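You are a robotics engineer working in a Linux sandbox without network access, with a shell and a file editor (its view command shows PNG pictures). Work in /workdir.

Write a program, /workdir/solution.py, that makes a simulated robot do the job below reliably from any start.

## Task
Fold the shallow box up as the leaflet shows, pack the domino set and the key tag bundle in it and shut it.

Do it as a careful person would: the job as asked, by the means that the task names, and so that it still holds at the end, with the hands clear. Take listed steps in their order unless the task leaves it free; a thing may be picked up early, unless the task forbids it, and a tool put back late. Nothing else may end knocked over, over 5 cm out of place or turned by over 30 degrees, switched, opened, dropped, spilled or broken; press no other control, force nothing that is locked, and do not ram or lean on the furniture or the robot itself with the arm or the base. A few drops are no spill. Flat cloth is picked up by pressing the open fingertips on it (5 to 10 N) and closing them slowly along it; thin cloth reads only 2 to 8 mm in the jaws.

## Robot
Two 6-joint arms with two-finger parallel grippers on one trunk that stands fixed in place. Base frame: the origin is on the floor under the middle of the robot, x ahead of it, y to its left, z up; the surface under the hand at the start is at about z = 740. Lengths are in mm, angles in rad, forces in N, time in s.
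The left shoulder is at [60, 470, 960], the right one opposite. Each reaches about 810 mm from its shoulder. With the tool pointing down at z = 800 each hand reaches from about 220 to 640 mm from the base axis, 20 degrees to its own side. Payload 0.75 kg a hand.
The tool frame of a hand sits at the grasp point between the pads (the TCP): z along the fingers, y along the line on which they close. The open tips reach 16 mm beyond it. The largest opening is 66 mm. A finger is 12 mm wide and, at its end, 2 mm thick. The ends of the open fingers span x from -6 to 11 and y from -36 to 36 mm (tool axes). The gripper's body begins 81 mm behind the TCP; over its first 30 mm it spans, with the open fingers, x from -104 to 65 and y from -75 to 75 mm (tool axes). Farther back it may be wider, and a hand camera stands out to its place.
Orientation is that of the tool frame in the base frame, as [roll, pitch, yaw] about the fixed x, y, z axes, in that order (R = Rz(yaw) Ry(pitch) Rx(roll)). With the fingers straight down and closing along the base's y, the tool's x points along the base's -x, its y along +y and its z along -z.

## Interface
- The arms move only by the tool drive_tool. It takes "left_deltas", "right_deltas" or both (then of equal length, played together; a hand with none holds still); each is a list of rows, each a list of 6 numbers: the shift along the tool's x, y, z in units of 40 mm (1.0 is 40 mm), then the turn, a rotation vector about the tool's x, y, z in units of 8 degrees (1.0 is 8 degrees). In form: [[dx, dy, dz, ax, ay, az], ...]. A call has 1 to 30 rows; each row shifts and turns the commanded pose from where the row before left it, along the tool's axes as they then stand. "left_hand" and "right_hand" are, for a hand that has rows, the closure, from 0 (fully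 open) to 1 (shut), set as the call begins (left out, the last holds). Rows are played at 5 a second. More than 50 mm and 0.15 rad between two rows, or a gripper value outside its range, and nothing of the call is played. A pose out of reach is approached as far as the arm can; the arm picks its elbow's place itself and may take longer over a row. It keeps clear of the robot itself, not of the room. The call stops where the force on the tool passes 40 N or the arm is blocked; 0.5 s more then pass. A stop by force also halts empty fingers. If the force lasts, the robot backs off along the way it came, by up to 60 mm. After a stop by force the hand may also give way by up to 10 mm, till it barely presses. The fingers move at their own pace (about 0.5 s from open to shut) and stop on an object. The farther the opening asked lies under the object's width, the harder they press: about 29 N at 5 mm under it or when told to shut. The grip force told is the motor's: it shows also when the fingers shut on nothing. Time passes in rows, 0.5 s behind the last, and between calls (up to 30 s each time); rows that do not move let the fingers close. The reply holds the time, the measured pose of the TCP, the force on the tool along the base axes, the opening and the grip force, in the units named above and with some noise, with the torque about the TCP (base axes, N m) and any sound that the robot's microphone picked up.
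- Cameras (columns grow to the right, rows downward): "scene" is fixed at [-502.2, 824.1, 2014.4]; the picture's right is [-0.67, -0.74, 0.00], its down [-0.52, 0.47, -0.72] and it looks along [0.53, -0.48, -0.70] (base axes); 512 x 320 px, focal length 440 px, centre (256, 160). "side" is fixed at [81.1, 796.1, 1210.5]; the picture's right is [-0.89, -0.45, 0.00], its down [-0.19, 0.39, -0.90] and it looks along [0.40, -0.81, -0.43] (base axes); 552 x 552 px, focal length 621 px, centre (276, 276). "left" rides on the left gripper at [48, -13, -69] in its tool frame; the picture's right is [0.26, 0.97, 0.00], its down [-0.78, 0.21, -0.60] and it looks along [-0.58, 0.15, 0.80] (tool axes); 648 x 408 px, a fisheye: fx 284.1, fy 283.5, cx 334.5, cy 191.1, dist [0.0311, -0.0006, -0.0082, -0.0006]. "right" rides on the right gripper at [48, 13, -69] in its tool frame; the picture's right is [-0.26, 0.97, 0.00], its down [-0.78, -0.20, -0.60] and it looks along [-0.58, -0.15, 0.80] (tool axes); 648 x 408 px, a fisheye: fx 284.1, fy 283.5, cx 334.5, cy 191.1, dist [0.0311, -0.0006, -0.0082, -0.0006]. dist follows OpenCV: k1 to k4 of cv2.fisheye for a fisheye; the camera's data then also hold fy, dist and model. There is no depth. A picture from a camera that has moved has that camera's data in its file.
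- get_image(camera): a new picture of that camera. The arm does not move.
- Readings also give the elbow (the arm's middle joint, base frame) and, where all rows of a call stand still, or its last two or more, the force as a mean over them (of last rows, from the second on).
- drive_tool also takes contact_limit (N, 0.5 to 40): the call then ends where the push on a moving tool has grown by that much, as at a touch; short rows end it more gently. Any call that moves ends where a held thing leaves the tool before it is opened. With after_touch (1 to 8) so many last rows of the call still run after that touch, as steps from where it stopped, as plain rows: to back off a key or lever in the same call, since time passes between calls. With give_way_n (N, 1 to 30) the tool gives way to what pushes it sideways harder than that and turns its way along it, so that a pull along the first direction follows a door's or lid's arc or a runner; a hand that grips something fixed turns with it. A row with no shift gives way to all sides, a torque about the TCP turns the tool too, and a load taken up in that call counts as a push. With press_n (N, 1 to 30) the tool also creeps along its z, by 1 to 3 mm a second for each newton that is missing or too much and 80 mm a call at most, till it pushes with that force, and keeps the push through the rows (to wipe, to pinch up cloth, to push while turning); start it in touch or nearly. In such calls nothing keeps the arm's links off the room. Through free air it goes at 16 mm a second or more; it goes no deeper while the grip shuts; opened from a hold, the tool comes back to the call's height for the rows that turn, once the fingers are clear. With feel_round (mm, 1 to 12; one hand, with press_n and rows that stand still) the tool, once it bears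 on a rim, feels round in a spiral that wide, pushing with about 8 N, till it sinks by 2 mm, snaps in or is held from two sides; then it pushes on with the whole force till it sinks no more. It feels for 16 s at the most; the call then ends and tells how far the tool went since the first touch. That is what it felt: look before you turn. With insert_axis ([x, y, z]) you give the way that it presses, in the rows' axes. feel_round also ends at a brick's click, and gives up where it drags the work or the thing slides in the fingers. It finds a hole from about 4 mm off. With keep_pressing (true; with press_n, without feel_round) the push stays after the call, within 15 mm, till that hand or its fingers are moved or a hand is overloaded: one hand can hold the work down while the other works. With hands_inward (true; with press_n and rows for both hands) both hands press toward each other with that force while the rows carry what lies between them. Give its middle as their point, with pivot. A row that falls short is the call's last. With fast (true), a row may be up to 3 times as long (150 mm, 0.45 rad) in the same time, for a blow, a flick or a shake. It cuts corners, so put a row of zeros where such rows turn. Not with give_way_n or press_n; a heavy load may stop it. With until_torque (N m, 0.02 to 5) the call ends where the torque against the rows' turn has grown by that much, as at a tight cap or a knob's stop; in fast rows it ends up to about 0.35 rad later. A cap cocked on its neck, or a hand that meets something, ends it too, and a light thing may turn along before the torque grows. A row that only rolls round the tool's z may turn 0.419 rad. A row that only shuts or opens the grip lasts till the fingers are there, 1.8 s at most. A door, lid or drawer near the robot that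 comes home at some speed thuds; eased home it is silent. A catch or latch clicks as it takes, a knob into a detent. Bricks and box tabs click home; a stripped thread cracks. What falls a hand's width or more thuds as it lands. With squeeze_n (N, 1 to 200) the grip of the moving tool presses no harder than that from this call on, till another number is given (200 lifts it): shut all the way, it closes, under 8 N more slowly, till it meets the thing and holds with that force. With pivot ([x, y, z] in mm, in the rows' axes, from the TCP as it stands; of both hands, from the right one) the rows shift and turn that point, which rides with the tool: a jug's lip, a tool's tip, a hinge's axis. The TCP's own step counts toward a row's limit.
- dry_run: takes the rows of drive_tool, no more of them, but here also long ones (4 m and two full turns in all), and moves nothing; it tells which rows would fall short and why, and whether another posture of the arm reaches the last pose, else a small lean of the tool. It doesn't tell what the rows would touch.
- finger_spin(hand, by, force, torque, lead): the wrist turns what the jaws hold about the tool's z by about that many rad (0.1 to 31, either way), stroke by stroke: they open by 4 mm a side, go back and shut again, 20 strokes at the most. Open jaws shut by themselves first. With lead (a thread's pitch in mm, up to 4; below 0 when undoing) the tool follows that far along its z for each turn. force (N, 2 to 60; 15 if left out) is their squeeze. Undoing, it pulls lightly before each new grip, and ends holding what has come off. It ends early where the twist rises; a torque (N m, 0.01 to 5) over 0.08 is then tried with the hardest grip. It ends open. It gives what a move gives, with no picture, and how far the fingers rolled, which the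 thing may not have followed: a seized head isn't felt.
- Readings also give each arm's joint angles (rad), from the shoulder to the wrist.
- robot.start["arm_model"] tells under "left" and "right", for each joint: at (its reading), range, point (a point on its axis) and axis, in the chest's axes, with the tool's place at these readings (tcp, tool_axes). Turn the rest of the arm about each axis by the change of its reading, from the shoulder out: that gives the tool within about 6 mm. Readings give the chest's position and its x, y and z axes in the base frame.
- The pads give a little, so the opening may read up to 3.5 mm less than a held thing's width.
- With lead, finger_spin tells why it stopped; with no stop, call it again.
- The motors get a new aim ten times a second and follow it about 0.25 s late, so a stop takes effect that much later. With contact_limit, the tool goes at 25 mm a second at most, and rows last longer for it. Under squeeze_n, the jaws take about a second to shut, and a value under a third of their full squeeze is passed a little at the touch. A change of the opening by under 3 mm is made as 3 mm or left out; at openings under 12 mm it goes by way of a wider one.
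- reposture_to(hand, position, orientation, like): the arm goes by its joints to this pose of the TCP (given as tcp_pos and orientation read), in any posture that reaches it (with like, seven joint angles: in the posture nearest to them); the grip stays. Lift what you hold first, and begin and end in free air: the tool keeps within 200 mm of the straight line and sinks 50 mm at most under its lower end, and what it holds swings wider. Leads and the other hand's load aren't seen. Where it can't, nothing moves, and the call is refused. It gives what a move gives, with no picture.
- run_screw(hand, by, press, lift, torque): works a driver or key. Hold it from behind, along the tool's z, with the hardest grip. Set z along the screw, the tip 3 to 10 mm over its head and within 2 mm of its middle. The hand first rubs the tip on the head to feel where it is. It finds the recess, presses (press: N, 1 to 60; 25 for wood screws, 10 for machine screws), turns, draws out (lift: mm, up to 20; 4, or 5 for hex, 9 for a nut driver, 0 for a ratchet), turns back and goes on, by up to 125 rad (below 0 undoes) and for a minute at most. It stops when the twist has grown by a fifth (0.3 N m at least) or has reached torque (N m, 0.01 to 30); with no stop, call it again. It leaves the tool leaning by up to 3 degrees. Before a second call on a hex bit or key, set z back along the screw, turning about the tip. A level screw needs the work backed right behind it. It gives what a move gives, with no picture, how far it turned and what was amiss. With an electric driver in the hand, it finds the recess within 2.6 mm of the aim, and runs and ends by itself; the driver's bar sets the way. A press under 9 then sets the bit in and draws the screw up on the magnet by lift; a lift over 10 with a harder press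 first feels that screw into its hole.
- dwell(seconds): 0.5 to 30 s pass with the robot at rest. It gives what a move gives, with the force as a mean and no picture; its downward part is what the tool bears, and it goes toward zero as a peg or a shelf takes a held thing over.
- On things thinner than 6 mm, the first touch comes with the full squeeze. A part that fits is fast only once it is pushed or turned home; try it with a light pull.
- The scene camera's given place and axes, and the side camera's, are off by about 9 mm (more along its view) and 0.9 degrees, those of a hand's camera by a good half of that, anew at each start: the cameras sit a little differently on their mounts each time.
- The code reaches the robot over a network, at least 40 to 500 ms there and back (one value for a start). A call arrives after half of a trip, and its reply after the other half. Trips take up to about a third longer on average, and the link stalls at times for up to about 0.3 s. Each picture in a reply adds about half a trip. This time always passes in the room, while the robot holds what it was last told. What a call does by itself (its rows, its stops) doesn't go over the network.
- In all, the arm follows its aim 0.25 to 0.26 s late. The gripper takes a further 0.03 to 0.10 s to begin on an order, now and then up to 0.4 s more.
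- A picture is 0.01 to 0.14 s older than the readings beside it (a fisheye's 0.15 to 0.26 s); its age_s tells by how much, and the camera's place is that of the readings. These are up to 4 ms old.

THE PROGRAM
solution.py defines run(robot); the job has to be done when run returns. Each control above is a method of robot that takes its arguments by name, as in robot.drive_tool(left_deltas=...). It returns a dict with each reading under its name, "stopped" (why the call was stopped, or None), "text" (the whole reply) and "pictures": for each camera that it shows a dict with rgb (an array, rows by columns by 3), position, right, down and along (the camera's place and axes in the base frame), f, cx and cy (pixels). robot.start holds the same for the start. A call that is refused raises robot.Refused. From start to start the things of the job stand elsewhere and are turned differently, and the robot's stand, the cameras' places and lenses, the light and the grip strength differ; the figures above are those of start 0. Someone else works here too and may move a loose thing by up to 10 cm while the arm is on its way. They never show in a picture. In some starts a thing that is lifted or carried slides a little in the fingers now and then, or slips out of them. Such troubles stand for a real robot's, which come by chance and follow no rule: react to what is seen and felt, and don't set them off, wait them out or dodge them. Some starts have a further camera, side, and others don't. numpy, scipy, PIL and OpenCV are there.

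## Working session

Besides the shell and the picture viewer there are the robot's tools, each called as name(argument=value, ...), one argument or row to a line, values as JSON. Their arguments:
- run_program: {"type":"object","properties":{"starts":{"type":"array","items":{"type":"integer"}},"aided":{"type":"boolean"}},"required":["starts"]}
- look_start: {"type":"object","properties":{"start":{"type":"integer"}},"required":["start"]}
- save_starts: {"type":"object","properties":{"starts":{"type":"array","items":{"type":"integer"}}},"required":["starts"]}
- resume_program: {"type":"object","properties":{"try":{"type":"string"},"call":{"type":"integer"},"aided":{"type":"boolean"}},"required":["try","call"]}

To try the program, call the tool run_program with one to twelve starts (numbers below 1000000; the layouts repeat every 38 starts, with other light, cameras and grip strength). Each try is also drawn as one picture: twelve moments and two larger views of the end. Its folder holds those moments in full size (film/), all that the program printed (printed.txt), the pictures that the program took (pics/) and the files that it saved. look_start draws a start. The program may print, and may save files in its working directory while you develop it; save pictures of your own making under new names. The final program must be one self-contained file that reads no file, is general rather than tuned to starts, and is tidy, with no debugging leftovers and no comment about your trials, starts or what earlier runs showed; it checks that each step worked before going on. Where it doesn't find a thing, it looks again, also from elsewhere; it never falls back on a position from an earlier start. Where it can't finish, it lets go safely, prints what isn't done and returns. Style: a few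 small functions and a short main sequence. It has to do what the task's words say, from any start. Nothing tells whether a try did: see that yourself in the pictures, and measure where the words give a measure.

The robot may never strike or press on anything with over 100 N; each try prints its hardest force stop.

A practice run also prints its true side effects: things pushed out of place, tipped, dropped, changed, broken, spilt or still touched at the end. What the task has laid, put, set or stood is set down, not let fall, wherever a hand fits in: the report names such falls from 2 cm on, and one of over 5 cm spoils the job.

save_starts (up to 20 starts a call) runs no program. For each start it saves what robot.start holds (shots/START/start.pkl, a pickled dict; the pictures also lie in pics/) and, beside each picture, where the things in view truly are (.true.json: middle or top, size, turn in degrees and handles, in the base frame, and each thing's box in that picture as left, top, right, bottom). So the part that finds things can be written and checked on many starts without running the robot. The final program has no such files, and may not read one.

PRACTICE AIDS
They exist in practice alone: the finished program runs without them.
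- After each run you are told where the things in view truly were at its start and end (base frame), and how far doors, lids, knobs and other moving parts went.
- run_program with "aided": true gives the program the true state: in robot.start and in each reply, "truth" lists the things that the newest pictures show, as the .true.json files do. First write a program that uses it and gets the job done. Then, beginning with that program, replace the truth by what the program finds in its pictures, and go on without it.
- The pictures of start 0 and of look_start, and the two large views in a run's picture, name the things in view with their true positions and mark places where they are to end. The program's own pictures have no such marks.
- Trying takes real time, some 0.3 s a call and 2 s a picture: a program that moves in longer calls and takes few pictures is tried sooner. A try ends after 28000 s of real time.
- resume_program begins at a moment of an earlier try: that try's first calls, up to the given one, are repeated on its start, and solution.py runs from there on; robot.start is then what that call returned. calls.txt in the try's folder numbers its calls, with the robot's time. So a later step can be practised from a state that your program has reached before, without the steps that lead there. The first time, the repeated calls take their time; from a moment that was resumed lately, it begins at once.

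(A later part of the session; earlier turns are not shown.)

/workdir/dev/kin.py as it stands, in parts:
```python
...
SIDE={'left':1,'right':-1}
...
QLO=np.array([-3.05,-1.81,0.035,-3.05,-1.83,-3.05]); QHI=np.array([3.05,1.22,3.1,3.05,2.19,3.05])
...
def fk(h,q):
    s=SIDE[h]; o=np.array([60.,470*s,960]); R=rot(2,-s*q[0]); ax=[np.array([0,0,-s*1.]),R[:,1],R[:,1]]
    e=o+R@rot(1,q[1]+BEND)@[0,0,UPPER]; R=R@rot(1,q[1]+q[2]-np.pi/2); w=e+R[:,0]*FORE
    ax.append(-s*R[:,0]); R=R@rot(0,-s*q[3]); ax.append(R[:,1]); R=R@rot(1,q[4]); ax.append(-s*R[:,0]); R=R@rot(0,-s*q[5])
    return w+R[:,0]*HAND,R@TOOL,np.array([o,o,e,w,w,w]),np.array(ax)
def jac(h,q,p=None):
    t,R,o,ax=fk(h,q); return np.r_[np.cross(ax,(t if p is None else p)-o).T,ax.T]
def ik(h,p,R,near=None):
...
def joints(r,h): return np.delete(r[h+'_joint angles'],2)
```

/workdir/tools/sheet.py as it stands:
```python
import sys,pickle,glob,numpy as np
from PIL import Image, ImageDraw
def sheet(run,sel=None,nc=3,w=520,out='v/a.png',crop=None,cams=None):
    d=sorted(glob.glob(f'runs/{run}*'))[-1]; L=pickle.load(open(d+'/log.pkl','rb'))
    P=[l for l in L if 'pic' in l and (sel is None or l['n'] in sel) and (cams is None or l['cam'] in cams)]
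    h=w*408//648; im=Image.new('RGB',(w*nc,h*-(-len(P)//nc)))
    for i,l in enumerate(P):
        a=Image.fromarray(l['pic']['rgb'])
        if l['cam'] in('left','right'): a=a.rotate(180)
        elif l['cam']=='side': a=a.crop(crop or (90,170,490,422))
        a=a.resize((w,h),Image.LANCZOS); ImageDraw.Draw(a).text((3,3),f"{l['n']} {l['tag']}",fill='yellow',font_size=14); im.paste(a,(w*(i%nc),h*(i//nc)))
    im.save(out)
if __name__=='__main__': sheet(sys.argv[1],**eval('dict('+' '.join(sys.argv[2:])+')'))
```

View /workdir/v/a.png

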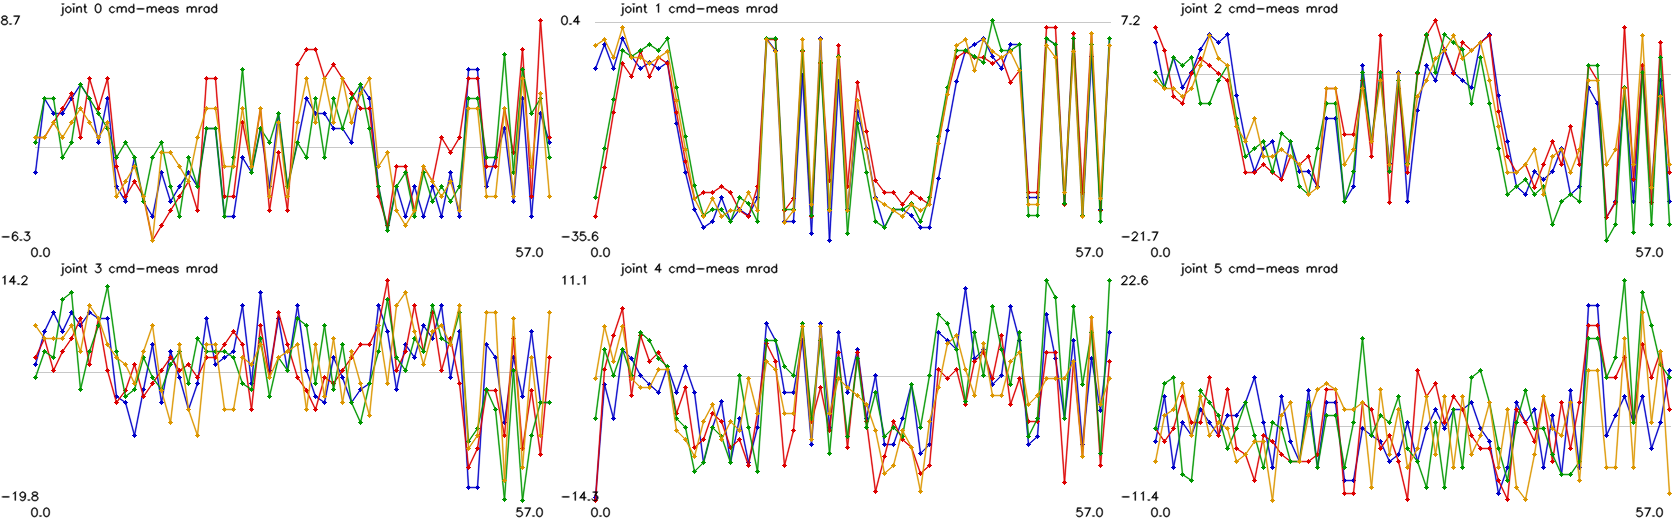

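```bash
cd /workdir; cat > dev/lib1.py <<'E'
import numpy as np, pickle, os, time
rad=np.radians
def rv(v): return Rot.from_rotvec(v).as_matrix()
def lg(R): return Rot.from_matrix(R).as_rotvec()
def Rz(a): return rv([0,0,rad(a)])
DOWN=np.diag([-1.,1,-1])
def ori(az=0,tilt=0,yaw=0):
    a=rad(az); return rv(rad(tilt)*np.array([np.sin(a),-np.cos(a),0]))@Rz(yaw)@DOWN
KP=np.array([43,265,227,10.4,37,10.4]); FRIC=np.array([2.5,12.5,8,2,3,1])/1000
def sag(h,q):
    t,R,o,ax=fk(h,q); lev=lambda j,p:np.cross(p-o[j],[0,0,-1])@ax[j]
    g=lambda j:(0.75*lev(j,o[3]+R[:,2]*90)+(j<3)*0.7*lev(j,(o[2]+o[3])/2)+(j<2)*0.8*lev(j,(o[1]+o[2])/2))*0.0098
    return np.array([0,-.0036*g(1),-.0017*g(2),0,0,0])
class W:
    "tool point `at` is at p, tool axes R, pushing with F"
    def __init__(s,p,R=None,at=None,F=(0,0,0)): s.p=np.array(p,float); s.R=R; s.at=at; s.F=np.array(F,float)
TIP=np.array([2.5,0,16])
class Bot:
    def __init__(s,robot):
        s.r=robot; s.last=robot.start; s.log=[]; s.n=0; s.cmd={}; s.des={}; s.sg={}; s.F={}; s.at={}; s.q={}
    def meas(s,h):
        return np.array(s.last[h+'_tcp_pos']),Rot.from_euler('xyz',s.last[h+'_orientation']).as_matrix()
    def here(s,h,at=None):
        p,R=s.meas(h); return p+R@(s.at[h] if at is None else at)
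    def want(s,h):
        p,R=s.des[h]; return p+R@s.at[h]
    def jump(s,h,w):
        at=TIP if w.at is None else np.array(w.at); p=w.p-w.R@at; q=ik(h,p,w.R); pc,Rc=fk(h,q+sag(h,q))[:2]
        s.last=s.r.reposture_to(hand=h,position=pc.tolist(),orientation=Rot.from_matrix(Rc).as_euler('xyz').tolist(),like=np.insert(q,2,0).tolist())
        s.cmd[h]=(pc,Rc); s.des[h]=(p,w.R); s.sg[h]=np.zeros(6); s.F[h]=np.zeros(3); s.at[h]=at; s.q[h]=q; s.rec()
    def go(s,left=None,right=None,step=30,turn=6,hold=0,grip={},**kw):
        w={h:(list(v) if isinstance(v,list) else [v]) for h,v in(('left',left),('right',right)) if v is not None}
        m=max(len(v) for v in w.values()); n=np.ones(m,int); seg={}
        for h,v in w.items():
            v+=[v[-1]]*(m-len(v)); (p,R),F,at=s.des[h],s.F[h],s.at[h]; seg[h]=[]
            for i,x in enumerate(v):
                R1=R if x.R is None else x.R; at=at if x.at is None else np.array(x.at); a=p+R@at; t=lg(R.T@R1)
                n[i]=max(n[i],np.ceil(np.linalg.norm(x.p-a)/step),np.ceil(np.degrees(np.linalg.norm(t))/turn))
                seg[h].append((a,x.p,R,t,at,F,x.F)); p,R,F=x.p-R1@at,R1,x.F
            s.at[h]=at
        rows={}
        for h in w:
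            rows[h]=[]; (pc,Rc),q,sg=s.cmd[h],s.q[h],s.sg[h]
            for (a,b,R0,t,at,F0,F1),k in zip(seg[h],n):
                for f in np.arange(1,k+1)/k:
                    R=R0@rv(t*f); x=a+(b-a)*f; p=x-R@at; F=F0+(F1-F0)*f; q1=ik(h,p,R,q)
                    assert q1 is not None and (q1>QLO).all() and (q1<QHI).all() and abs(q1-q).max()<.6,(h,x,q,q1)
                    sg=np.clip(sg+(q1-q)/.002,-1,1); q=q1
                    p2,R2=fk(h,q+sag(h,q)+sg*FRIC+jac(h,q,x)[:3].T@F/1000/KP)[:2]
                    rows[h].append([float(v) for v in (*(Rc.T@(p2-pc)/40),*(np.degrees(lg(Rc.T@R2))/8))]); pc,Rc=p2,R2
            s.cmd[h]=(pc,Rc); s.q[h]=q; s.sg[h]=sg; s.des[h]=(p,R); s.F[h]=F; rows[h]+=[[0.]*6]*hold
        for i in range(0,n.sum()+hold,30):
            a={h+'_deltas':r[i:i+30] for h,r in rows.items()}
            a.update({h+'_hand':g for h,g in grip.items()})
            s.last=s.r.drive_tool(**a,**kw)
            assert 'out of reach' not in s.last['text'],s.last['text'][-400:]
            if s.last['stopped']:
                if 'changed by' not in s.last['stopped']: print('STOP',s.n,s.last['stopped'][:90])
                for h in w: s.cmd[h]=s.des[h]=s.meas(h); s.q[h]=joints(s.last,h); s.F[h]=np.zeros(3)
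                s.rec(); break
            s.rec()
        return s.last
    def rec(s,**k):
        s.n+=1
        s.log.append(dict(n=s.n,**{a:dict(getattr(s,a)) for a in('cmd','des','sg','F','at','q')},r={k:v for k,v in s.last.items() if k not in('pictures','arm_model')},**k))
    def resume(s,run,n):
        l=pickle.load(open(f'/workdir/runs/{run}/log.pkl','rb'))[n-1]; s.last=l['r']
        for a in('cmd','des','sg','F','at','q'): setattr(s,a,l[a])
        s.log=[{}]*n; s.n=n
    def pic(s,cam,tag=''):
        r=s.r.get_image(camera=cam); s.rec(pic=r['pictures'][cam],cam=cam,tag=tag,truth=r.get('truth')); return r
    def save(s): pickle.dump(s.log,open('log.pkl','wb'))
    def look(s,tag,cam='side',hs=('right',)):
        r=s.pic(cam,tag); print(s.n,tag,*[f"{h[0]}{s.here(h).round()} e{(s.here(h)-s.want(h)).round()} F{np.round(s.last[h+'_force'])}" for h in hs],angles(r))
def angles(r):
    ab=lambda n:''.join(w[0] for w in n.split()[2:]).upper() if n!='shallow box lid' else 'lid'
    o={ab(t['name']):round(t['now']) for t in r['truth'] if 'now' in t}
    b=[t for t in r['truth'] if t['name']=='shallow box']
    return ' '.join(f'{k}{v}' for k,v in sorted(o.items()) if abs(v)>0)+(f" box{np.array(b[0]['centre'],int)} {b[0]['yaw']:.0f} {b[0]['tilt']}" if b else '')
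np.set_printoptions(suppress=True,formatter={'float':lambda v:f'{v:g}'})
E
cat > dev/e4.py <<'E'
def run(robot):
    b=Bot(robot)
    try:
        RL=ori(-60,35,-60); RR=ori(90,48,0); LOW=[2.5,-35,16]
        b.jump('left',W([425,40,800],RL)); b.jump('right',W([421,-182,800],RR,LOW))
        b.go(left=W([425,40,760]),right=W([421,-182,755]),grip={'left':1},hold=1)
        b.go(left=W([425,40,725]),step=4,contact_limit=8)
        b.go(left=W(b.here('left'),F=[0,0,-12]),hold=1)
        b.go(right=W([421,-182,725]),step=4,contact_limit=4)
        p=b.here('right'); b.go(right=W(p,F=[0,0,-6]),hold=1)
        b.look('down','right',SIDE)
        for i in range(8):
            p=p+[0,4,0]; b.go(right=W(p,F=[0,0,-6]),hold=1); b.look('in','right')
        for i in range(4):
            p=p+[0,3,4]; b.go(right=W(p),hold=1); b.look('up','right')
    finally: b.save()
E
cat dev/kin.py dev/lib1.py dev/e4.py > solution.py
```

```text
(no output)
```

run_program(
  starts=[0],
  aided=true,
)

```text
start 0: the program ran to its end; ended at 28 s after 32 calls; force stops 0; side effects: flat box is still touched; picture: runs/007_start0/film.png
truly, at the start (base frame, mm): shallow box middle [425.0, 19.0, 741.0], turned -1.0 degrees; domino set middle [440.0, -317.0, 753.0], turned -164.0 degrees; shallow box inside top [425.0, 21.0, 743.0], turned -1.0 degrees; key tag bundle middle [505.0, 373.0, 752.0], turned 163.0 degrees; shallow box left front ear middle [321.0, -86.0, 741.0], turned to -0.0 degrees (shut 90.0, open 0.0); shallow box front wall middle [423.0, -87.0, 741.0], turned to -0.0 degrees (shut 90.0, open 0.0); shallow box wall top middle [422.0, -116.0, 741.0], turned to -0.0 degrees (shut 90.0, open 0.0); shallow box inner wall middle [421.0, -144.0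, 741.0], turned to 0.0 degrees (shut 90.0, open 0.0); shallow box left side middle [323.0, 22.0, 741.0], turned to -0.0 degrees (shut 90.0, open 0.0); shallow box right front ear middle [524.0, -90.0, 741.0], turned to -0.0 degrees (shut 90.0, open 0.0); shallow box left back ear middle [326.0, 128.0, 741.0], turned to 0.0 degrees (shut 90.0, open 0.0); shallow box right side middle [527.0, 17.0, 741.0], turned to -0.0 degrees (shut 90.0, open 0.0); shallow box back wall middle [427.0, 126.0, 741.0], turned to -0.0 degrees (shut 90.0, open 0.0); shallow box left lid wing middle [339.0, 233.0, 741.0], turned to 0.0 degrees (shut 90.0, open 0.0); shallow box lid middle [430.0, 228.0, 741.0], turned to 0.0 degrees (shut 90.0, open 0.0); shallow box right back ear middle [529.0, 123.0, 741.0], turned to 0.0 degrees (shut 90.0, open 0.0)
truly, at the end (base frame, mm): shallow box middle [425.0, 43.0, 742.0], turned 0.0 degrees; domino set middle [440.0, -317.0, 753.0], turned -164.0 degrees; shallow box inside top [425.0, 45.0, 743.0], turned 0.0 degrees; key tag bundle middle [508.0, 380.0, 752.0], turned 156.0 degrees; shallow box inner wall middle [424.0, -120.0, 742.0], turned to 0.8 degrees (shut 90.0, open 0.0); shallow box wall top middle [424.0, -92.0, 742.0], turned to 0.6 degrees (shut 90.0, open 0.0); shallow box front wall middle [424.0, -64.0, 742.0], turned to -0.3 degrees (shut 90.0, open 0.0); shallow box left side middle [323.0, 44.0, 742.0], turned to 0.0 degrees (shut 90.0, open 0.0); shallow box back wall middle [426.0, 150.0, 742.0], turned to 0.0 degrees (shut 90.0, open 0.0); shallow box right side middle [527.0, 42.0, 742.0], turned to 0.0 degrees (shut 90.0, open 0.0); shallow box right front ear middle [526.0, -65.0, 742.0], turned to -0.0 degrees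 (shut 90.0, open 0.0); shallow box left front ear middle [323.0, -64.0, 742.0], turned to 0.0 degrees (shut 90.0, open 0.0); shallow box left back ear middle [324.0, 150.0, 742.0], turned to 0.1 degrees (shut 90.0, open 0.0); shallow box right back ear middle [527.0, 148.0, 742.0], turned to 0.1 degrees (shut 90.0, open 0.0); shallow box lid middle [426.0, 251.0, 741.0], turned to 0.0 degrees (shut 90.0, open 0.0); shallow box left lid wing middle [335.0, 255.0, 742.0], turned to 0.0 degrees (shut 90.0, open 0.0)
truly, parts that move: shallow box left front ear turns from 90 (shut) to 0 (open) degrees: -0 at the start, -0 to -0 on the way, 0 at the end; shallow box front wall turns from 90 (shut) to 0 (open) degrees: -0 at the start, -0.3 to 7 on the way, -0.3 at the end; shallow box wall top turns from 90 (shut) to 0 (open) degrees: -0 at the start, -0 to 3.8 on the way, 0.6 at the end; shallow box inner wall turns from 90 (shut) to 0 (open) degrees: 0 at the start, 0 to 3.2 on the way, 0.8 at the end; shallow box left side turns from 90 (shut) to 0 (open) degrees: -0 at the start, -0 to -0 on the way, 0 at the end; shallow box right front ear turns from 90 (shut) to 0 (open) degrees: -0 at the start, -0 to -0 on the way, -0 at the end; shallow box left back ear turns from 90 (shut) to 0 (open) degrees: 0 at the start, 0 to 0.1 on the way, 0.1 at the end; shallow box right side turns from 90 (shut) to 0 (open) degrees: -0 at the start, -0 to -0 on the way, 0 at the end
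8 down l[424 39 748] e[-4 3 0] F[-0 -0 2] r[420 -182 741] e[0 -0 0] F[2 3 -0]  box[425  19 741] -1 0
10 in r[420 -182 741] e[0 -4 0] F[-4 -3 3]  box[425  19 741] -1 0
12 in r[422 -180 741] e[3 -6 0] F[-3 -2 3]  box[425  19 741] -1 0
14 in r[424 -177 741] e[4 -8 0] F[-2 -3 3]  box[425  19 742] -1 0
16 in r[425 -174 741] e[5 -8 0] F[-1 -3 3]  box[425  19 742] -1 0
18 in r[426 -172 741] e[7 -10 0] F[-4 -6 6]  box[425  19 742] -1 0
20 in r[428 -170 741] e[8 -12 0] F[-4 -6 7]  box[425  19 742] -1 0
22 in r[423 -158 741] e[3 -4 0] F[-1 -1 3]  box[426  29 742] 0 0
24 in r[424 -156 741] e[4 -6 0] F[-2 -2 2]  box[426  32 741] 0 0
26 up r[428 -149 752] e[9 -2 7] F[-1 -2 -2] FW4 IW2 WT2 box[425  37 742] 0 0
28 up r[427 -146 757] e[7 -2 8] F[1 -2 -2] FW6 IW3 WT3 box[425  40 742] 0 0
30 up r[427 -142 760] e[7 -1 7] F[1 -0 -2] FW7 IW3 WT4 box[425  42 742] 0 0
32 up r[425 -135 766] e[5 3 9] F[1 0 -2] IW1 WT1 box[425  43 742] 0 0
```

```bash
cd /workdir; python3 - <<'E'
import sys,glob; sys.path[:0]=['dev','tools']
exec(open('dev/kin.py').read()+open('dev/lib1.py').read())
L=pickle.load(open('runs/007_start0/log.pkl','rb'))
for n in (3,4,5,6,7,9,15,19,21,31):
    l=L[n-1]; r=l['r']; h='left'; q=joints(r,h); J=jac(h,q); J[:3]/=1000
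    print(n,r['left_tcp_pos'],r['left_force'],((ik(h,*l['cmd'][h],q)-q)*1000).round(),(-J.T@np.r_[r[h+'_force'],r[h+'_ft_torque']]).round(1),l['sg'][h].round(1),(sag(h,q)*1000).round()[1:3])
print(L[3]['r']['stopped'])
for d in sorted(glob.glob('runs/006*')):
    L=pickle.load(open(d+'/log.pkl','rb'))[2:]
    for h in SIDE:
        q=np.array([joints(l['r'],h) for l in L]); c=np.array([ik(h,*l['cmd'][h]) for l in L]); e=(c-q)*1000; s=np.sign(np.diff(q,axis=0,prepend=q[:1]))*(abs(np.diff(q,axis=0,prepend=q[:1]))>.003)
        sg=np.array([sag(h,x) for x in q])*1000
        print([np.linalg.lstsq(np.c_[s[:,j],sg[:,j] if j in(1,2) else s[:,j]*0+1][s[:,j]!=0],e[s[:,j]!=0,j])[0].round(2).tolist() for j in range(6)],sg.mean(0).round())
E
python3 tools/sheet.py 007 'sel=[8,20,22,26,30,32]'
```

```text
3 [420.2, 45.7, 776.5] [-0.4, 1.8, 2.0] [-2 -8 -8 17 -5 -15] [0.4 0.8 -0 0 -0 0] [0 1 -0.4 1 -1 -1] [-25 -4]
4 [424.2, 41.7, 762.6] [1.0, -1.1, 1.6] [1 -2 2 3 -3 -1] [0.1 1.2 1.1 -0.1 0.4 -0] [0 1 -1 1 -1 -1] [-25 -4]
5 [420.6, 44.8, 762.6] [3.1, -3.7, 4.9] [5 8 8 -3 -1 6] [0 3.8 3.5 -0.2 1.1 0] [0.4 0.1 0.1 1 -1 -1] [-25 -4]
6 [420.5, 44.9, 762.8] [0.1, -0.8, 1.0] [5 10 6 -16 -1 22] [-0.3 0.6 0.5 -0 0 0] [0.4 0.1 0.1 1 -1 -1] [-25 -4]
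7 [420.5, 44.9, 762.8] [-0.4, -0.3, 1.5] [5 10 6 -16 -1 24] [-0.3 0.8 0.4 -0 -0.1 -0] [0.4 0.1 0.1 1 -1 -1] [-25 -4]
9 [420.5, 44.9, 762.8] [-0.5, 0.1, 0.9] [5 10 6 -16 -1 24] [-0.2 0.4 0.1 -0 -0.1 0] [0.4 0.1 0.1 1 -1 -1] [-25 -4]
15 [420.5, 44.8, 762.8] [0.3, 0.1, 0.9] [5 10 6 -16 -0 24] [0.1 0.5 0.4 0 0.1 0] [0.4 0.1 0.1 1 -1 -1] [-25 -4]
19 [420.5, 44.8, 762.8] [0.5, -1.2, -0.2] [5 10 6 -16 -0 24] [-0.2 0.1 0.4 -0 0 0] [0.4 0.1 0.1 1 -1 -1] [-25 -4]
21 [421.4, 45.2, 762.9] [0.1, -0.1, -0.3] [7 10 6 -16 -0 24] [-0 -0.2 -0.1 0 -0 0] [0.4 0.1 0.1 1 -1 -1] [-25 -4]
31 [421.8, 45.5, 763.0] [-1.1, -0.4, 0.2] [7 10 6 -16 -0 24] [-0.6 -0 -0.1 -0 -0.2 0] [0.4 0.1 0.1 1 -1 -1] [-25 -4]
stopped in row 8 (left hand): the force on the tool changed by as much as was asked; the commanded pose now lies on the row's line, as far along as the tool got
[[2.67, -0.47], [13.29, 0.91], [6.83, 1.37], [4.48, 1.46], [3.22, -0.81], [0.85, 0.28]] [0 -20 -5 0 0 0]
[[3.16, 0.6], [11.68, 0.87], [6.78, 1.18], [3.24, 0.72], [4.31, -2.46], [2.77, 0.65]] [0 -20 -5 0 0 0]
[[2.14, 0.19], [13.38, 0.88], [6.69, 1.52], [2.91, 0.6], [4.6, -1.08], [1.84, 1.49]] [0 -20 -5 0 0 0]
[[2.5, 0.1], [12.97, 0.89], [5.62, 1.16], [4.09, 1.54], [3.52, -2.32], [2.83, 0.33]] [0 -20 -5 0 0 0]
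```

View /workdir/v/a.png

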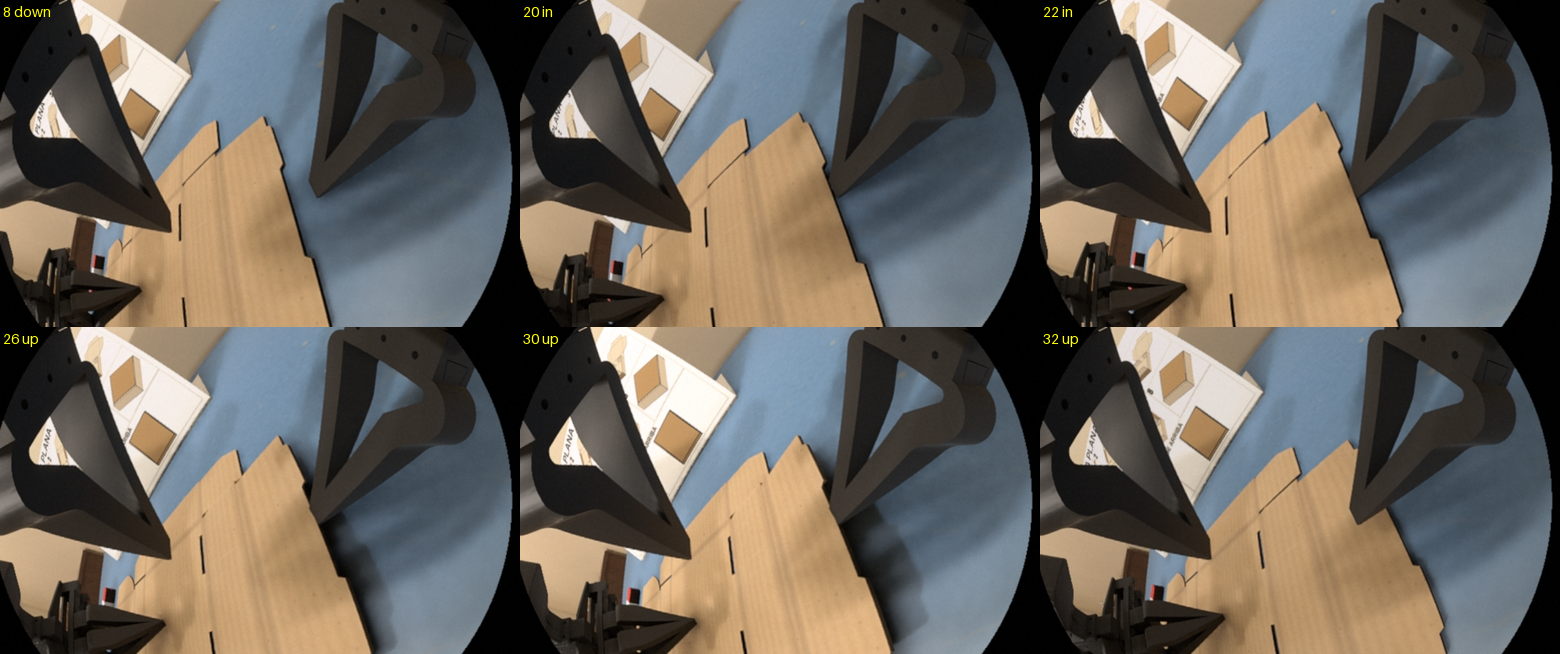

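```bash
cd /workdir; python3 - <<'E'
s=open('dev/lib1.py').read()
s=s.replace('[2.5,12.5,8,2,3,1]','[2.6,12.8,6.5,3.5,3.8,2]').replace('-.0036*g(1),-.0017*g(2)','-.0032*g(1),-.0022*g(2)')
s=s.replace("""                    sg=np.clip(sg+(q1-q)/.002,-1,1); q=q1
                    p2,R2=fk(h,q+sag(h,q)+sg*FRIC+jac(h,q,x)[:3].T@F/1000/KP)[:2]
""","""                    q=q1; v=q+jac(h,q,x)[:3].T@F/1000/KP; sg=np.clip(sg+(v-s.v.get(h,v))/.002,-1,1); s.v[h]=v
                    p2,R2=fk(h,v+sag(h,q)+sg*FRIC)[:2]
""").replace("s.q={}","s.q={}; s.v={}").replace("'at','q')","'at','q','v')").replace("s.q[h]=q; s.rec()","s.q[h]=s.v[h]=q; s.rec()")
open('dev/lib1.py','w').write(s)
E
cat > dev/e5.py <<'E'
def run(robot):
    b=Bot(robot)
    try:
        RL=ori(-80,35,-80); RR=ori(0,30,90)
        b.jump('left',W([465,70,800],RL)); b.jump('right',W([285,-20,820],RR))
        b.go(left=W([465,70,760]),right=W([285,-20,760]),grip={'left':1,'right':1},hold=1)
        b.go(left=W([465,70,748],F=[0,0,-12]),step=6,hold=1); b.look('hold','left',SIDE)
        b.go(right=W([288,-20,734]),step=8); b.look('down','right',SIDE)
        arc=lambda a,r:W([348-r*np.cos(rad(a))-3*np.sin(rad(a)),-20,741.5+r*np.sin(rad(a))-3*np.cos(rad(a))])
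        b.go(right=[W([303,-20,734]),arc(10,44),arc(20,42)],step=4); b.look('20','right',SIDE)
        for a in (45,70,90,110,130,150,170):
            b.go(right=[arc(x,38) for x in range(20,a+1,5)],step=6,hold=1); b.look(f'at {a}','scene' if a==0 else 'side',SIDE)
            b.go(right=[arc(x,38) for x in range(a,14,-5)],step=6,hold=1); b.look('back','side',())
        b.last=robot.dwell(seconds=20); b.rec(); b.look('later','side',())
    finally: b.save()
E
cat dev/kin.py dev/lib1.py dev/e5.py > solution.py
```

```text
(no output)
```

run_program(
  starts=[0],
  aided=true,
)

```text
start 0: the program crashed; ended at 6 s after 3 calls; force stops 0; side effects: none; picture: runs/008_start0/film.png
truly, at the start (base frame, mm): shallow box middle [425.0, 19.0, 741.0], turned -1.0 degrees; domino set middle [440.0, -317.0, 753.0], turned -164.0 degrees; shallow box inside top [425.0, 21.0, 743.0], turned -1.0 degrees; key tag bundle middle [505.0, 373.0, 752.0], turned 163.0 degrees; shallow box left front ear middle [321.0, -86.0, 741.0], turned to -0.0 degrees (shut 90.0, open 0.0); shallow box front wall middle [423.0, -87.0, 741.0], turned to -0.0 degrees (shut 90.0, open 0.0); shallow box wall top middle [422.0, -116.0, 741.0], turned to -0.0 degrees (shut 90.0, open 0.0); shallow box inner wall middle [421.0, -144.0, 741.0], turned to 0.0 degrees (shut 90.0, open 0.0); shallow box left side middle [323.0, 22.0, 741.0], turned to -0.0 degrees (shut 90.0, open 0.0); shallow box right front ear middle [524.0, -90.0, 741.0], turned to -0.0 degrees (shut 90.0, open 0.0); shallow box left back ear middle [326.0, 128.0, 741.0], turned to 0.0 degrees (shut 90.0, open 0.0); shallow box right side middle [527.0, 17.0, 741.0], turned to -0.0 degrees (shut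 90.0, open 0.0); shallow box back wall middle [427.0, 126.0, 741.0], turned to -0.0 degrees (shut 90.0, open 0.0); shallow box left lid wing middle [339.0, 233.0, 741.0], turned to 0.0 degrees (shut 90.0, open 0.0); shallow box lid middle [430.0, 228.0, 741.0], turned to 0.0 degrees (shut 90.0, open 0.0); shallow box right back ear middle [529.0, 123.0, 741.0], turned to 0.0 degrees (shut 90.0, open 0.0)
truly, at the end (base frame, mm): shallow box middle [425.0, 19.0, 741.0], turned -1.0 degrees; domino set middle [440.0, -317.0, 753.0], turned -164.0 degrees; shallow box inside top [425.0, 21.0, 743.0], turned -1.0 degrees; key tag bundle middle [505.0, 373.0, 752.0], turned 163.0 degrees; shallow box back wall middle [427.0, 126.0, 741.0], turned to -0.0 degrees (shut 90.0, open 0.0); shallow box left side middle [323.0, 22.0, 741.0], turned to -0.0 degrees (shut 90.0, open 0.0); shallow box right back ear middle [529.0, 123.0, 741.0], turned to 0.0 degrees (shut 90.0, open 0.0); shallow box right side middle [527.0, 17.0, 741.0], turned to -0.0 degrees (shut 90.0, open 0.0); shallow box left front ear middle [321.0, -86.0, 741.0], turned to -0.0 degrees (shut 90.0, open 0.0); shallow box left back ear middle [326.0, 128.0, 741.0], turned to 0.0 degrees (shut 90.0, open 0.0); shallow box lid middle [430.0, 228.0, 741.0], turned to 0.0 degrees (shut 90.0, open 0.0); shallow box right lid wing middle [521.0, 229.0, 741.0], turned to 0.0 degrees (shut 90.0, open 0.0); shallow box front wall middle [423.0, -87.0, 741.0], turned to -0.0 degrees (shut 90.0, open 0.0); shallow box right front ear middle [524.0, -90.0, 741.0], turned to -0.0 degrees (shut 90.0, open 0.0); shallow box wall top middle [422.0, -116.0, 741.0], turned to -0.0 degrees (shut 90.0, open 0.0); shallow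 box left lid wing middle [339.0, 233.0, 741.0], turned to 0.0 degrees (shut 90.0, open 0.0)
truly, parts that move: shallow box left front ear turns from 90 (shut) to 0 (open) degrees: -0 at the start, -0 to -0 on the way, -0 at the end; shallow box front wall turns from 90 (shut) to 0 (open) degrees: -0 at the start, -0 to -0 on the way, -0 at the end; shallow box wall top turns from 90 (shut) to 0 (open) degrees: -0 at the start, -0 to -0 on the way, -0 at the end; shallow box inner wall turns from 90 (shut) to 0 (open) degrees: 0 at the start, 0 to 0 on the way, 0 at the end; shallow box left side turns from 90 (shut) to 0 (open) degrees: -0 at the start, -0 to -0 on the way, -0 at the end; shallow box right front ear turns from 90 (shut) to 0 (open) degrees: -0 at the start, -0 to -0 on the way, -0 at the end; shallow box left back ear turns from 90 (shut) to 0 (open) degrees: 0 at the start, 0 to 0 on the way, 0 at the end; shallow box right side turns from 90 (shut) to 0 (open) degrees: -0 at the start, -0 to -0 on the way, -0 at the end
Traceback (most recent call last):
  File "solution.py", line 113, in run
    b.go(left=W([465,70,760]),right=W([285,-20,760]),grip={'left':1,'right':1},hold=1)
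    ~~~~^^^^^^^^^^^^^^^^^^^^^^^^^^^^^^^^^^^^^^^^^^^^^^^^^^^^^^^^^^^^^^^^^^^^^^^^^^^^^^
  File "solution.py", line 83, in go
    assert 'out of reach' not in s.last['text'],s.last['text'][-400:]
           ^^^^^^^^^^^^^^^^^^^^^^^^^^^^^^^^^^^^
AssertionError: right_elbow: [117.1, -248.9, 1163.0]
right hand out of reach, approached as far as the arm can: row 1 (row 1: the arm would meet the robot's body; short by 4.0 mm and 0.0 rad)
left joints allow a turn about the tool's z of: [1.571, -4.363]
right joints allow a turn about the tool's z of: [2.618, 0.0]
chest position: [0.0, -0.1, 959.9]
chest axes: [[1.0, 0.0, 0.0], [0.0, 1.0, 0.0], [0.0, 0.0, 1.0]]
```

```bash
cd /workdir; cat > dev/e5.py <<'E'
def run(robot):
    b=Bot(robot)
    try:
        for R,z in ((ori(0,0,90),760),(ori(0,0,90),800),(ori(0,0,90),830),(ori(0,0,90),860),(ori(0,0,90),900),(ori(0,30,90),760),(ori(0,45,90),760),(ori(0,30,0),760)):
            b.jump('right',W([400,-200,z+10],R)); b.go(right=W([400,-200,z])); Rc=b.cmd['right'][1]
            t=robot.dry_run(right_deltas=[[*(Rc.T@[-10/40,0,0]).tolist(),0,0,0]]*30)['text']; print(z,t[20:95])
        RL=ori(-80,35,-80); RR=ori(0,30,90)
        b.jump('left',W([425,70,800],RL)); b.jump('right',W([335,-20,840],RR))
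        b.go(left=W([425,70,760]),right=W([335,-20,780]),grip={'left':1,'right':1},hold=1)
        b.go(left=W([425,70,748],F=[0,0,-8]),step=6,hold=1); b.look('hold','left',SIDE)
        b.go(left=W([485,70,748],F=[2,0,-8]),step=6,hold=1); b.look('drag','side',SIDE)
        c=[t for t in b.log[-1]['truth'] if t['name']=='shallow box left side'][0]['pivot']
        b.go(left=W(b.here('left'),F=[0,0,-12]),step=6,hold=1)
        b.go(right=W([c[0]-62,-20,742],F=[0,0,-4]),step=8); b.look('down','right',SIDE)
        arc=lambda a,r:W([c[0]-r*np.cos(rad(a))-3*np.sin(rad(a)),-20,741.5+r*np.sin(rad(a))-3*np.cos(rad(a))])
        b.go(right=[W([c[0]-45,-20,742],F=[3,0,-4]),arc(15,42),arc(25,42)],step=4); b.look('20','right',SIDE)
        for a in (45,70,90,110,130,150,170):
            b.go(right=[arc(x,38) for x in range(25,a+1,5)],step=6,hold=1); b.look(f'at {a}','side',SIDE)
            b.go(right=[arc(x,38) for x in range(a,19,-5)],step=6,hold=1); b.look('back','side',())
        b.last=robot.dwell(seconds=20); b.rec(); b.look('later','side',())
    finally: b.save()
E
cat dev/kin.py dev/lib1.py dev/e5.py > solution.py
```

```text
(no output)
```

run_program(
  starts=[0],
  aided=true,
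)

```text
start 0: the program ran to its end; ended at 125 s after 68 calls; force stops 0; side effects: flat box is still touched; picture: runs/009_start0/film.png
truly, at the start (base frame, mm): shallow box middle [425.0, 19.0, 741.0], turned -1.0 degrees; domino set middle [440.0, -317.0, 753.0], turned -164.0 degrees; shallow box inside top [425.0, 21.0, 743.0], turned -1.0 degrees; key tag bundle middle [505.0, 373.0, 752.0], turned 163.0 degrees; shallow box left front ear middle [321.0, -86.0, 741.0], turned to -0.0 degrees (shut 90.0, open 0.0); shallow box front wall middle [423.0, -87.0, 741.0], turned to -0.0 degrees (shut 90.0, open 0.0); shallow box wall top middle [422.0, -116.0, 741.0], turned to -0.0 degrees (shut 90.0, open 0.0); shallow box inner wall middle [421.0, -144.0, 741.0], turned to 0.0 degrees (shut 90.0, open 0.0); shallow box left side middle [323.0, 22.0, 741.0], turned to -0.0 degrees (shut 90.0, open 0.0); shallow box right front ear middle [524.0, -90.0, 741.0], turned to -0.0 degrees (shut 90.0, open 0.0); shallow box left back ear middle [326.0, 128.0, 741.0], turned to 0.0 degrees (shut 90.0, open 0.0); shallow box right side middle [527.0, 17.0, 741.0], turned to -0.0 degrees (shut 90.0, open 0.0); shallow box back wall middle [427.0, 126.0, 741.0], turned to -0.0 degrees (shut 90.0, open 0.0); shallow box left lid wing middle [339.0, 233.0, 741.0], turned to 0.0 degrees (shut 90.0, open 0.0); shallow box lid middle [430.0, 228.0, 741.0], turned to 0.0 degrees (shut 90.0, open 0.0); shallow box right back ear middle [529.0, 123.0, 741.0], turned to 0.0 degrees (shut 90.0, open 0.0)
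truly, at the end (base frame, mm): shallow box middle [481.0, 17.0, 741.0], turned -1.0 degrees; domino set middle [440.0, -317.0, 753.0], turned -164.0 degrees; shallow box inside top [481.0, 18.0, 743.0], turned -1.0 degrees; key tag bundle middle [505.0, 374.0, 752.0], turned 164.0 degrees; shallow box left side middle [379.0, 18.0, 741.0], turned to 0.0 degrees (shut 90.0, open 0.0); shallow box back wall middle [482.0, 124.0, 741.0], turned to 0.0 degrees (shut 90.0, open 0.0); shallow box left front ear middle [378.0, -89.0, 742.0], turned to 0.0 degrees (shut 90.0, open 0.0); shallow box left back ear middle [381.0, 124.0, 742.0], turned to 0.0 degrees (shut 90.0, open 0.0); shallow box right back ear middle [584.0, 122.0, 742.0], turned to 0.0 degrees (shut 90.0, open 0.0); shallow box right side middle [583.0, 15.0, 742.0], turned to 0.0 degrees (shut 90.0, open 0.0); shallow box front wall middle [480.0, -90.0, 742.0], turned to 0.1 degrees (shut 90.0, open 0.0); shallow box lid middle [484.0, 225.0, 741.0], turned to -0.0 degrees (shut 90.0, open 0.0); shallow box wall top middle [479.0, -118.0, 742.0], turned to -0.0 degrees (shut 90.0, open 0.0); shallow box left lid wing middle [393.0, 229.0, 742.0], turned to 0.0 degrees (shut 90.0, open 0.0); shallow box inner wall middle [479.0, -146.0, 742.0], turned to -0.0 degrees (shut 90.0, open 0.0); shallow box right lid wing middle [575.0, 227.0, 742.0], turned to 0.0 degrees (shut 90.0, open 0.0)
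truly, parts that move: shallow box left front ear turns from 90 (shut) to 0 (open) degrees: -0 at the start, -0 to -0 on the way, 0 at the end; shallow box front wall turns from 90 (shut) to 0 (open) degrees: -0 at the start, -0 to 0.2 on the way, 0.1 at the end; shallow box wall top turns from 90 (shut) to 0 (open) degrees: -0 at the start, -0 to -0 on the way, -0 at the end; shallow box inner wall turns from 90 (shut) to 0 (open) degrees: 0 at the start, 0 to 0 on the way, -0 at the end; shallow box left side turns from 90 (shut) to 0 (open) degrees: -0 at the start, -0 to -0 on the way, 0 at the end; shallow box right front ear turns from 90 (shut) to 0 (open) degrees: -0 at the start, -0 to -0 on the way, 0 at the end; shallow box left back ear turns from 90 (shut) to 0 (open) degrees: 0 at the start, 0 to 0 on the way, 0 at the end; shallow box right side turns from 90 (shut) to 0 (open) degrees: -0 at the start, -0 to -0 on the way, 0 at the end
760 l short: row 17, 18, 19, 20, 21, 22, 23, 24, 25, 26, 27, 28, 29, 30 (row 17
800 l short: row 18, 19, 20, 21, 22, 23, 24, 25, 26, 27, 28, 29, 30 (row 18: th
830 l short: row 20, 21, 22, 23, 24, 25, 26, 27, 28, 29, 30 (row 20: the arm wo
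860 h
900 h
760 l short: row 11, 12, 13, 14, 15, 16, 17, 18, 19, 20, 21, 22, 23, 24, 25, 26
760 l short: row 10, 11, 12, 13, 14, 15, 16, 17, 18, 19, 20, 21, 22, 23, 24, 25
760 l short: row 13, 14, 15, 16, 17, 18, 19, 20, 21, 22, 23, 24, 25, 26, 27, 28
21 hold l[424 73 748] e[-1 3 -0] F[-4 3 17] r[336 -21 781] e[1 -1 1] F[1 0 1]  box[425  19 741] -1 0
23 drag l[482 68 748] e[-3 -2 -0] F[-6 1 12] r[336 -21 781] e[1 -1 1] F[0 0 0]  box[482  13 741] -2 0
26 down l[481 69 748] e[-1 1 -0] F[6 -4 14] r[338 -22 741] e[-6 -2 -1] F[-7 -11 14]  box[481  14 741] -2 0
28 20 l[481 70 748] e[-1 2 -0] F[3 -4 16] r[367 -20 756] e[0 -0 -0] F[-0 -1 -1]  box[482  15 741] -1 0
30 at 45 l[481 70 748] e[-1 2 -0] F[3 -4 17] r[376 -21 765] e[-1 -1 -1] F[-0 -1 -2]  box[482  16 741] -1 0
32 back  box[482  16 741] -1 0
34 at 70 l[480 70 748] e[-1 3 -0] F[3 -3 17] r[389 -22 774] e[-1 -2 -2] F[-0 -0 -0]  box[482  16 741] -1 0
36 back  box[482  16 741] -1 0
38 at 90 l[480 70 748] e[-1 3 0] F[2 -2 18] r[403 -21 781] e[-0 -1 1] F[-2 -3 1]  box[482  16 741] -1 0
40 back  box[481  16 741] -1 0
42 at 110 l[480 70 748] e[-2 3 0] F[2 -2 18] r[416 -20 779] e[-0 0 1] F[-2 -3 1]  box[481  16 741] -1 0
44 back  box[481  16 741] -1 0
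46 at 130 l[480 71 748] e[-2 3 0] F[2 -2 18] r[428 -19 774] e[-0 1 2] F[-1 -3 1]  box[481  16 741] -1 0
48 back  box[481  16 741] -1 0
50 at 150 l[480 71 748] e[-2 3 0] F[2 -2 18] r[436 -19 764] e[-1 1 1] F[-2 -2 0]  box[481  17 741] -1 0
52 back  box[481  17 741] -1 0
55 at 170 l[480 71 748] e[-2 3 -0] F[1 -2 18] r[443 -19 753] e[1 1 2] F[-2 -2 2]  box[481  17 741] -1 0
58 back  box[481  17 741] -1 0
60 later  box[481  17 741] -1 0
```

```bash
cd /workdir; head -12 runs/009*/printed.txt
```

```text
760 l short: row 17, 18, 19, 20, 21, 22, 23, 24, 25, 26, 27, 28, 29, 30 (row 17
800 l short: row 18, 19, 20, 21, 22, 23, 24, 25, 26, 27, 28, 29, 30 (row 18: th
830 l short: row 20, 21, 22, 23, 24, 25, 26, 27, 28, 29, 30 (row 20: the arm wo
860 h
900 h
760 l short: row 11, 12, 13, 14, 15, 16, 17, 18, 19, 20, 21, 22, 23, 24, 25, 26
760 l short: row 10, 11, 12, 13, 14, 15, 16, 17, 18, 19, 20, 21, 22, 23, 24, 25
760 l short: row 13, 14, 15, 16, 17, 18, 19, 20, 21, 22, 23, 24, 25, 26, 27, 28
21 hold l[424 73 748] e[-1 3 -0] F[-4 3 17] r[336 -21 781] e[1 -1 1] F[1 0 1]  box[425  19 741] -1 0
23 drag l[482 68 748] e[-3 -2 -0] F[-6 1 12] r[336 -21 781] e[1 -1 1] F[0 0 0]  box[482  13 741] -2 0
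26 down l[481 69 748] e[-1 1 -0] F[6 -4 14] r[338 -22 741] e[-6 -2 -1] F[-7 -11 14]  box[481  14 741] -2 0
28 20 l[481 70 748] e[-1 2 -0] F[3 -4 16] r[367 -20 756] e[0 -0 -0] F[-0 -1 -1]  box[482  15 741] -1 0
```

```bash
cd /workdir
python3 tools/sheet.py 009 'sel=[26,28,30]'; python3 - <<'E'
import sys; sys.path[:0]=['dev','tools']
exec(open('dev/kin.py').read()+open('dev/lib1.py').read())
L=pickle.load(open('runs/009_start0/log.pkl','rb'))
for n in (24,25,27):
    l=L[n-1]; r=l['r']; h='right'; q=joints(r,h); J=jac(h,q); J[:3]/=1000
    print(n,r[h+'_tcp_pos'],r[h+'_force'],q,((ik(h,*l['cmd'][h],q)-q)*1000).round(),(-J.T@np.r_[r[h+'_force'],r[h+'_ft_torque']]).round(1),l['sg'][h].round(1),(sag(h,q)*1000).round()[1:3])
E
```

```text
24 [327.6, -18.5, 794.3] [0.4, 0.7, 0.7] [1.215 0.716 1.496 -0.667 0.855 0.066] [2 -9 2 -9 -6 15] [0 0.4 0.4 0.1 0.1 -0] [0 1 1 -1 -1 1] [-23 -6]
25 [330.0, -19.2, 754.9] [-7.0, -10.7, 14.5] [1.204 0.805 1.477 -0.682 0.803 0.12] [-7 -1 -10 -5 -16 6] [-0.2 4.8 -1 -0 -2.4 0] [-1 1 -1 -1 -1 1] [-23 -6]
27 [359.0, -17.9, 770.2] [-0.5, -0.7, -1.3] [1.154 0.799 1.428 -0.675 0.812 0.031] [1 -38 -11 -4 4 7] [-0.1 -0.8 -0.6 -0.1 -0.1 0] [-0.9 -1 -1 1 1 -1] [-24 -6]
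```

View /workdir/v/a.png

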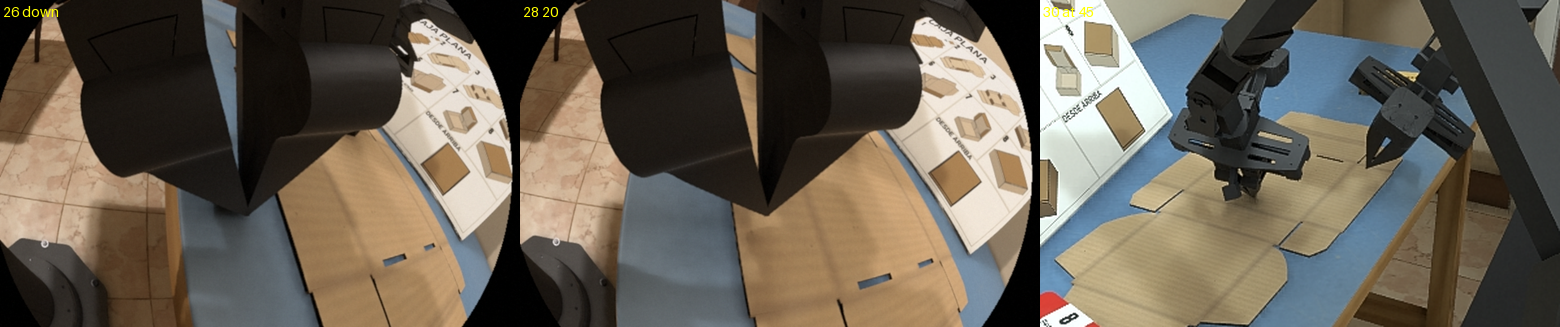

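```bash
cd /workdir; cat > dev/e6.py <<'E'
def run(robot):
    b=Bot(robot)
    try:
        P={'left':([420,150,746],ori(-80,25,-20)),'right':([420,-215,741],ori(80,25,20))}
        for h,(p,R) in P.items(): b.jump(h,W(np.add(p,[0,0,60]),R))
        G=lambda d,**k:b.go(**{h:W(np.add(p,d)) for h,(p,R) in P.items()},**k)
        G([0,0,12],grip={'left':1,'right':1},hold=2)
        for z in (9,7,5,3,1,-1,-3,-5,-7,-5,-3,-1,1,3,5,7,5,3,1,-1,-3,-5): G([0,0,z],hold=2)
        for ax in (0,1):
            for x in (2,4,6,8,10,8,4,0,-2,-4,-6,-8,-10,-8,-4,0):
                d=[0,0,-5]; d[ax]=x; G(d,hold=2)
        G([0,0,30])
    finally: b.save()
E
cat dev/kin.py dev/lib1.py dev/e6.py > solution.py
```

```text
(no output)
```

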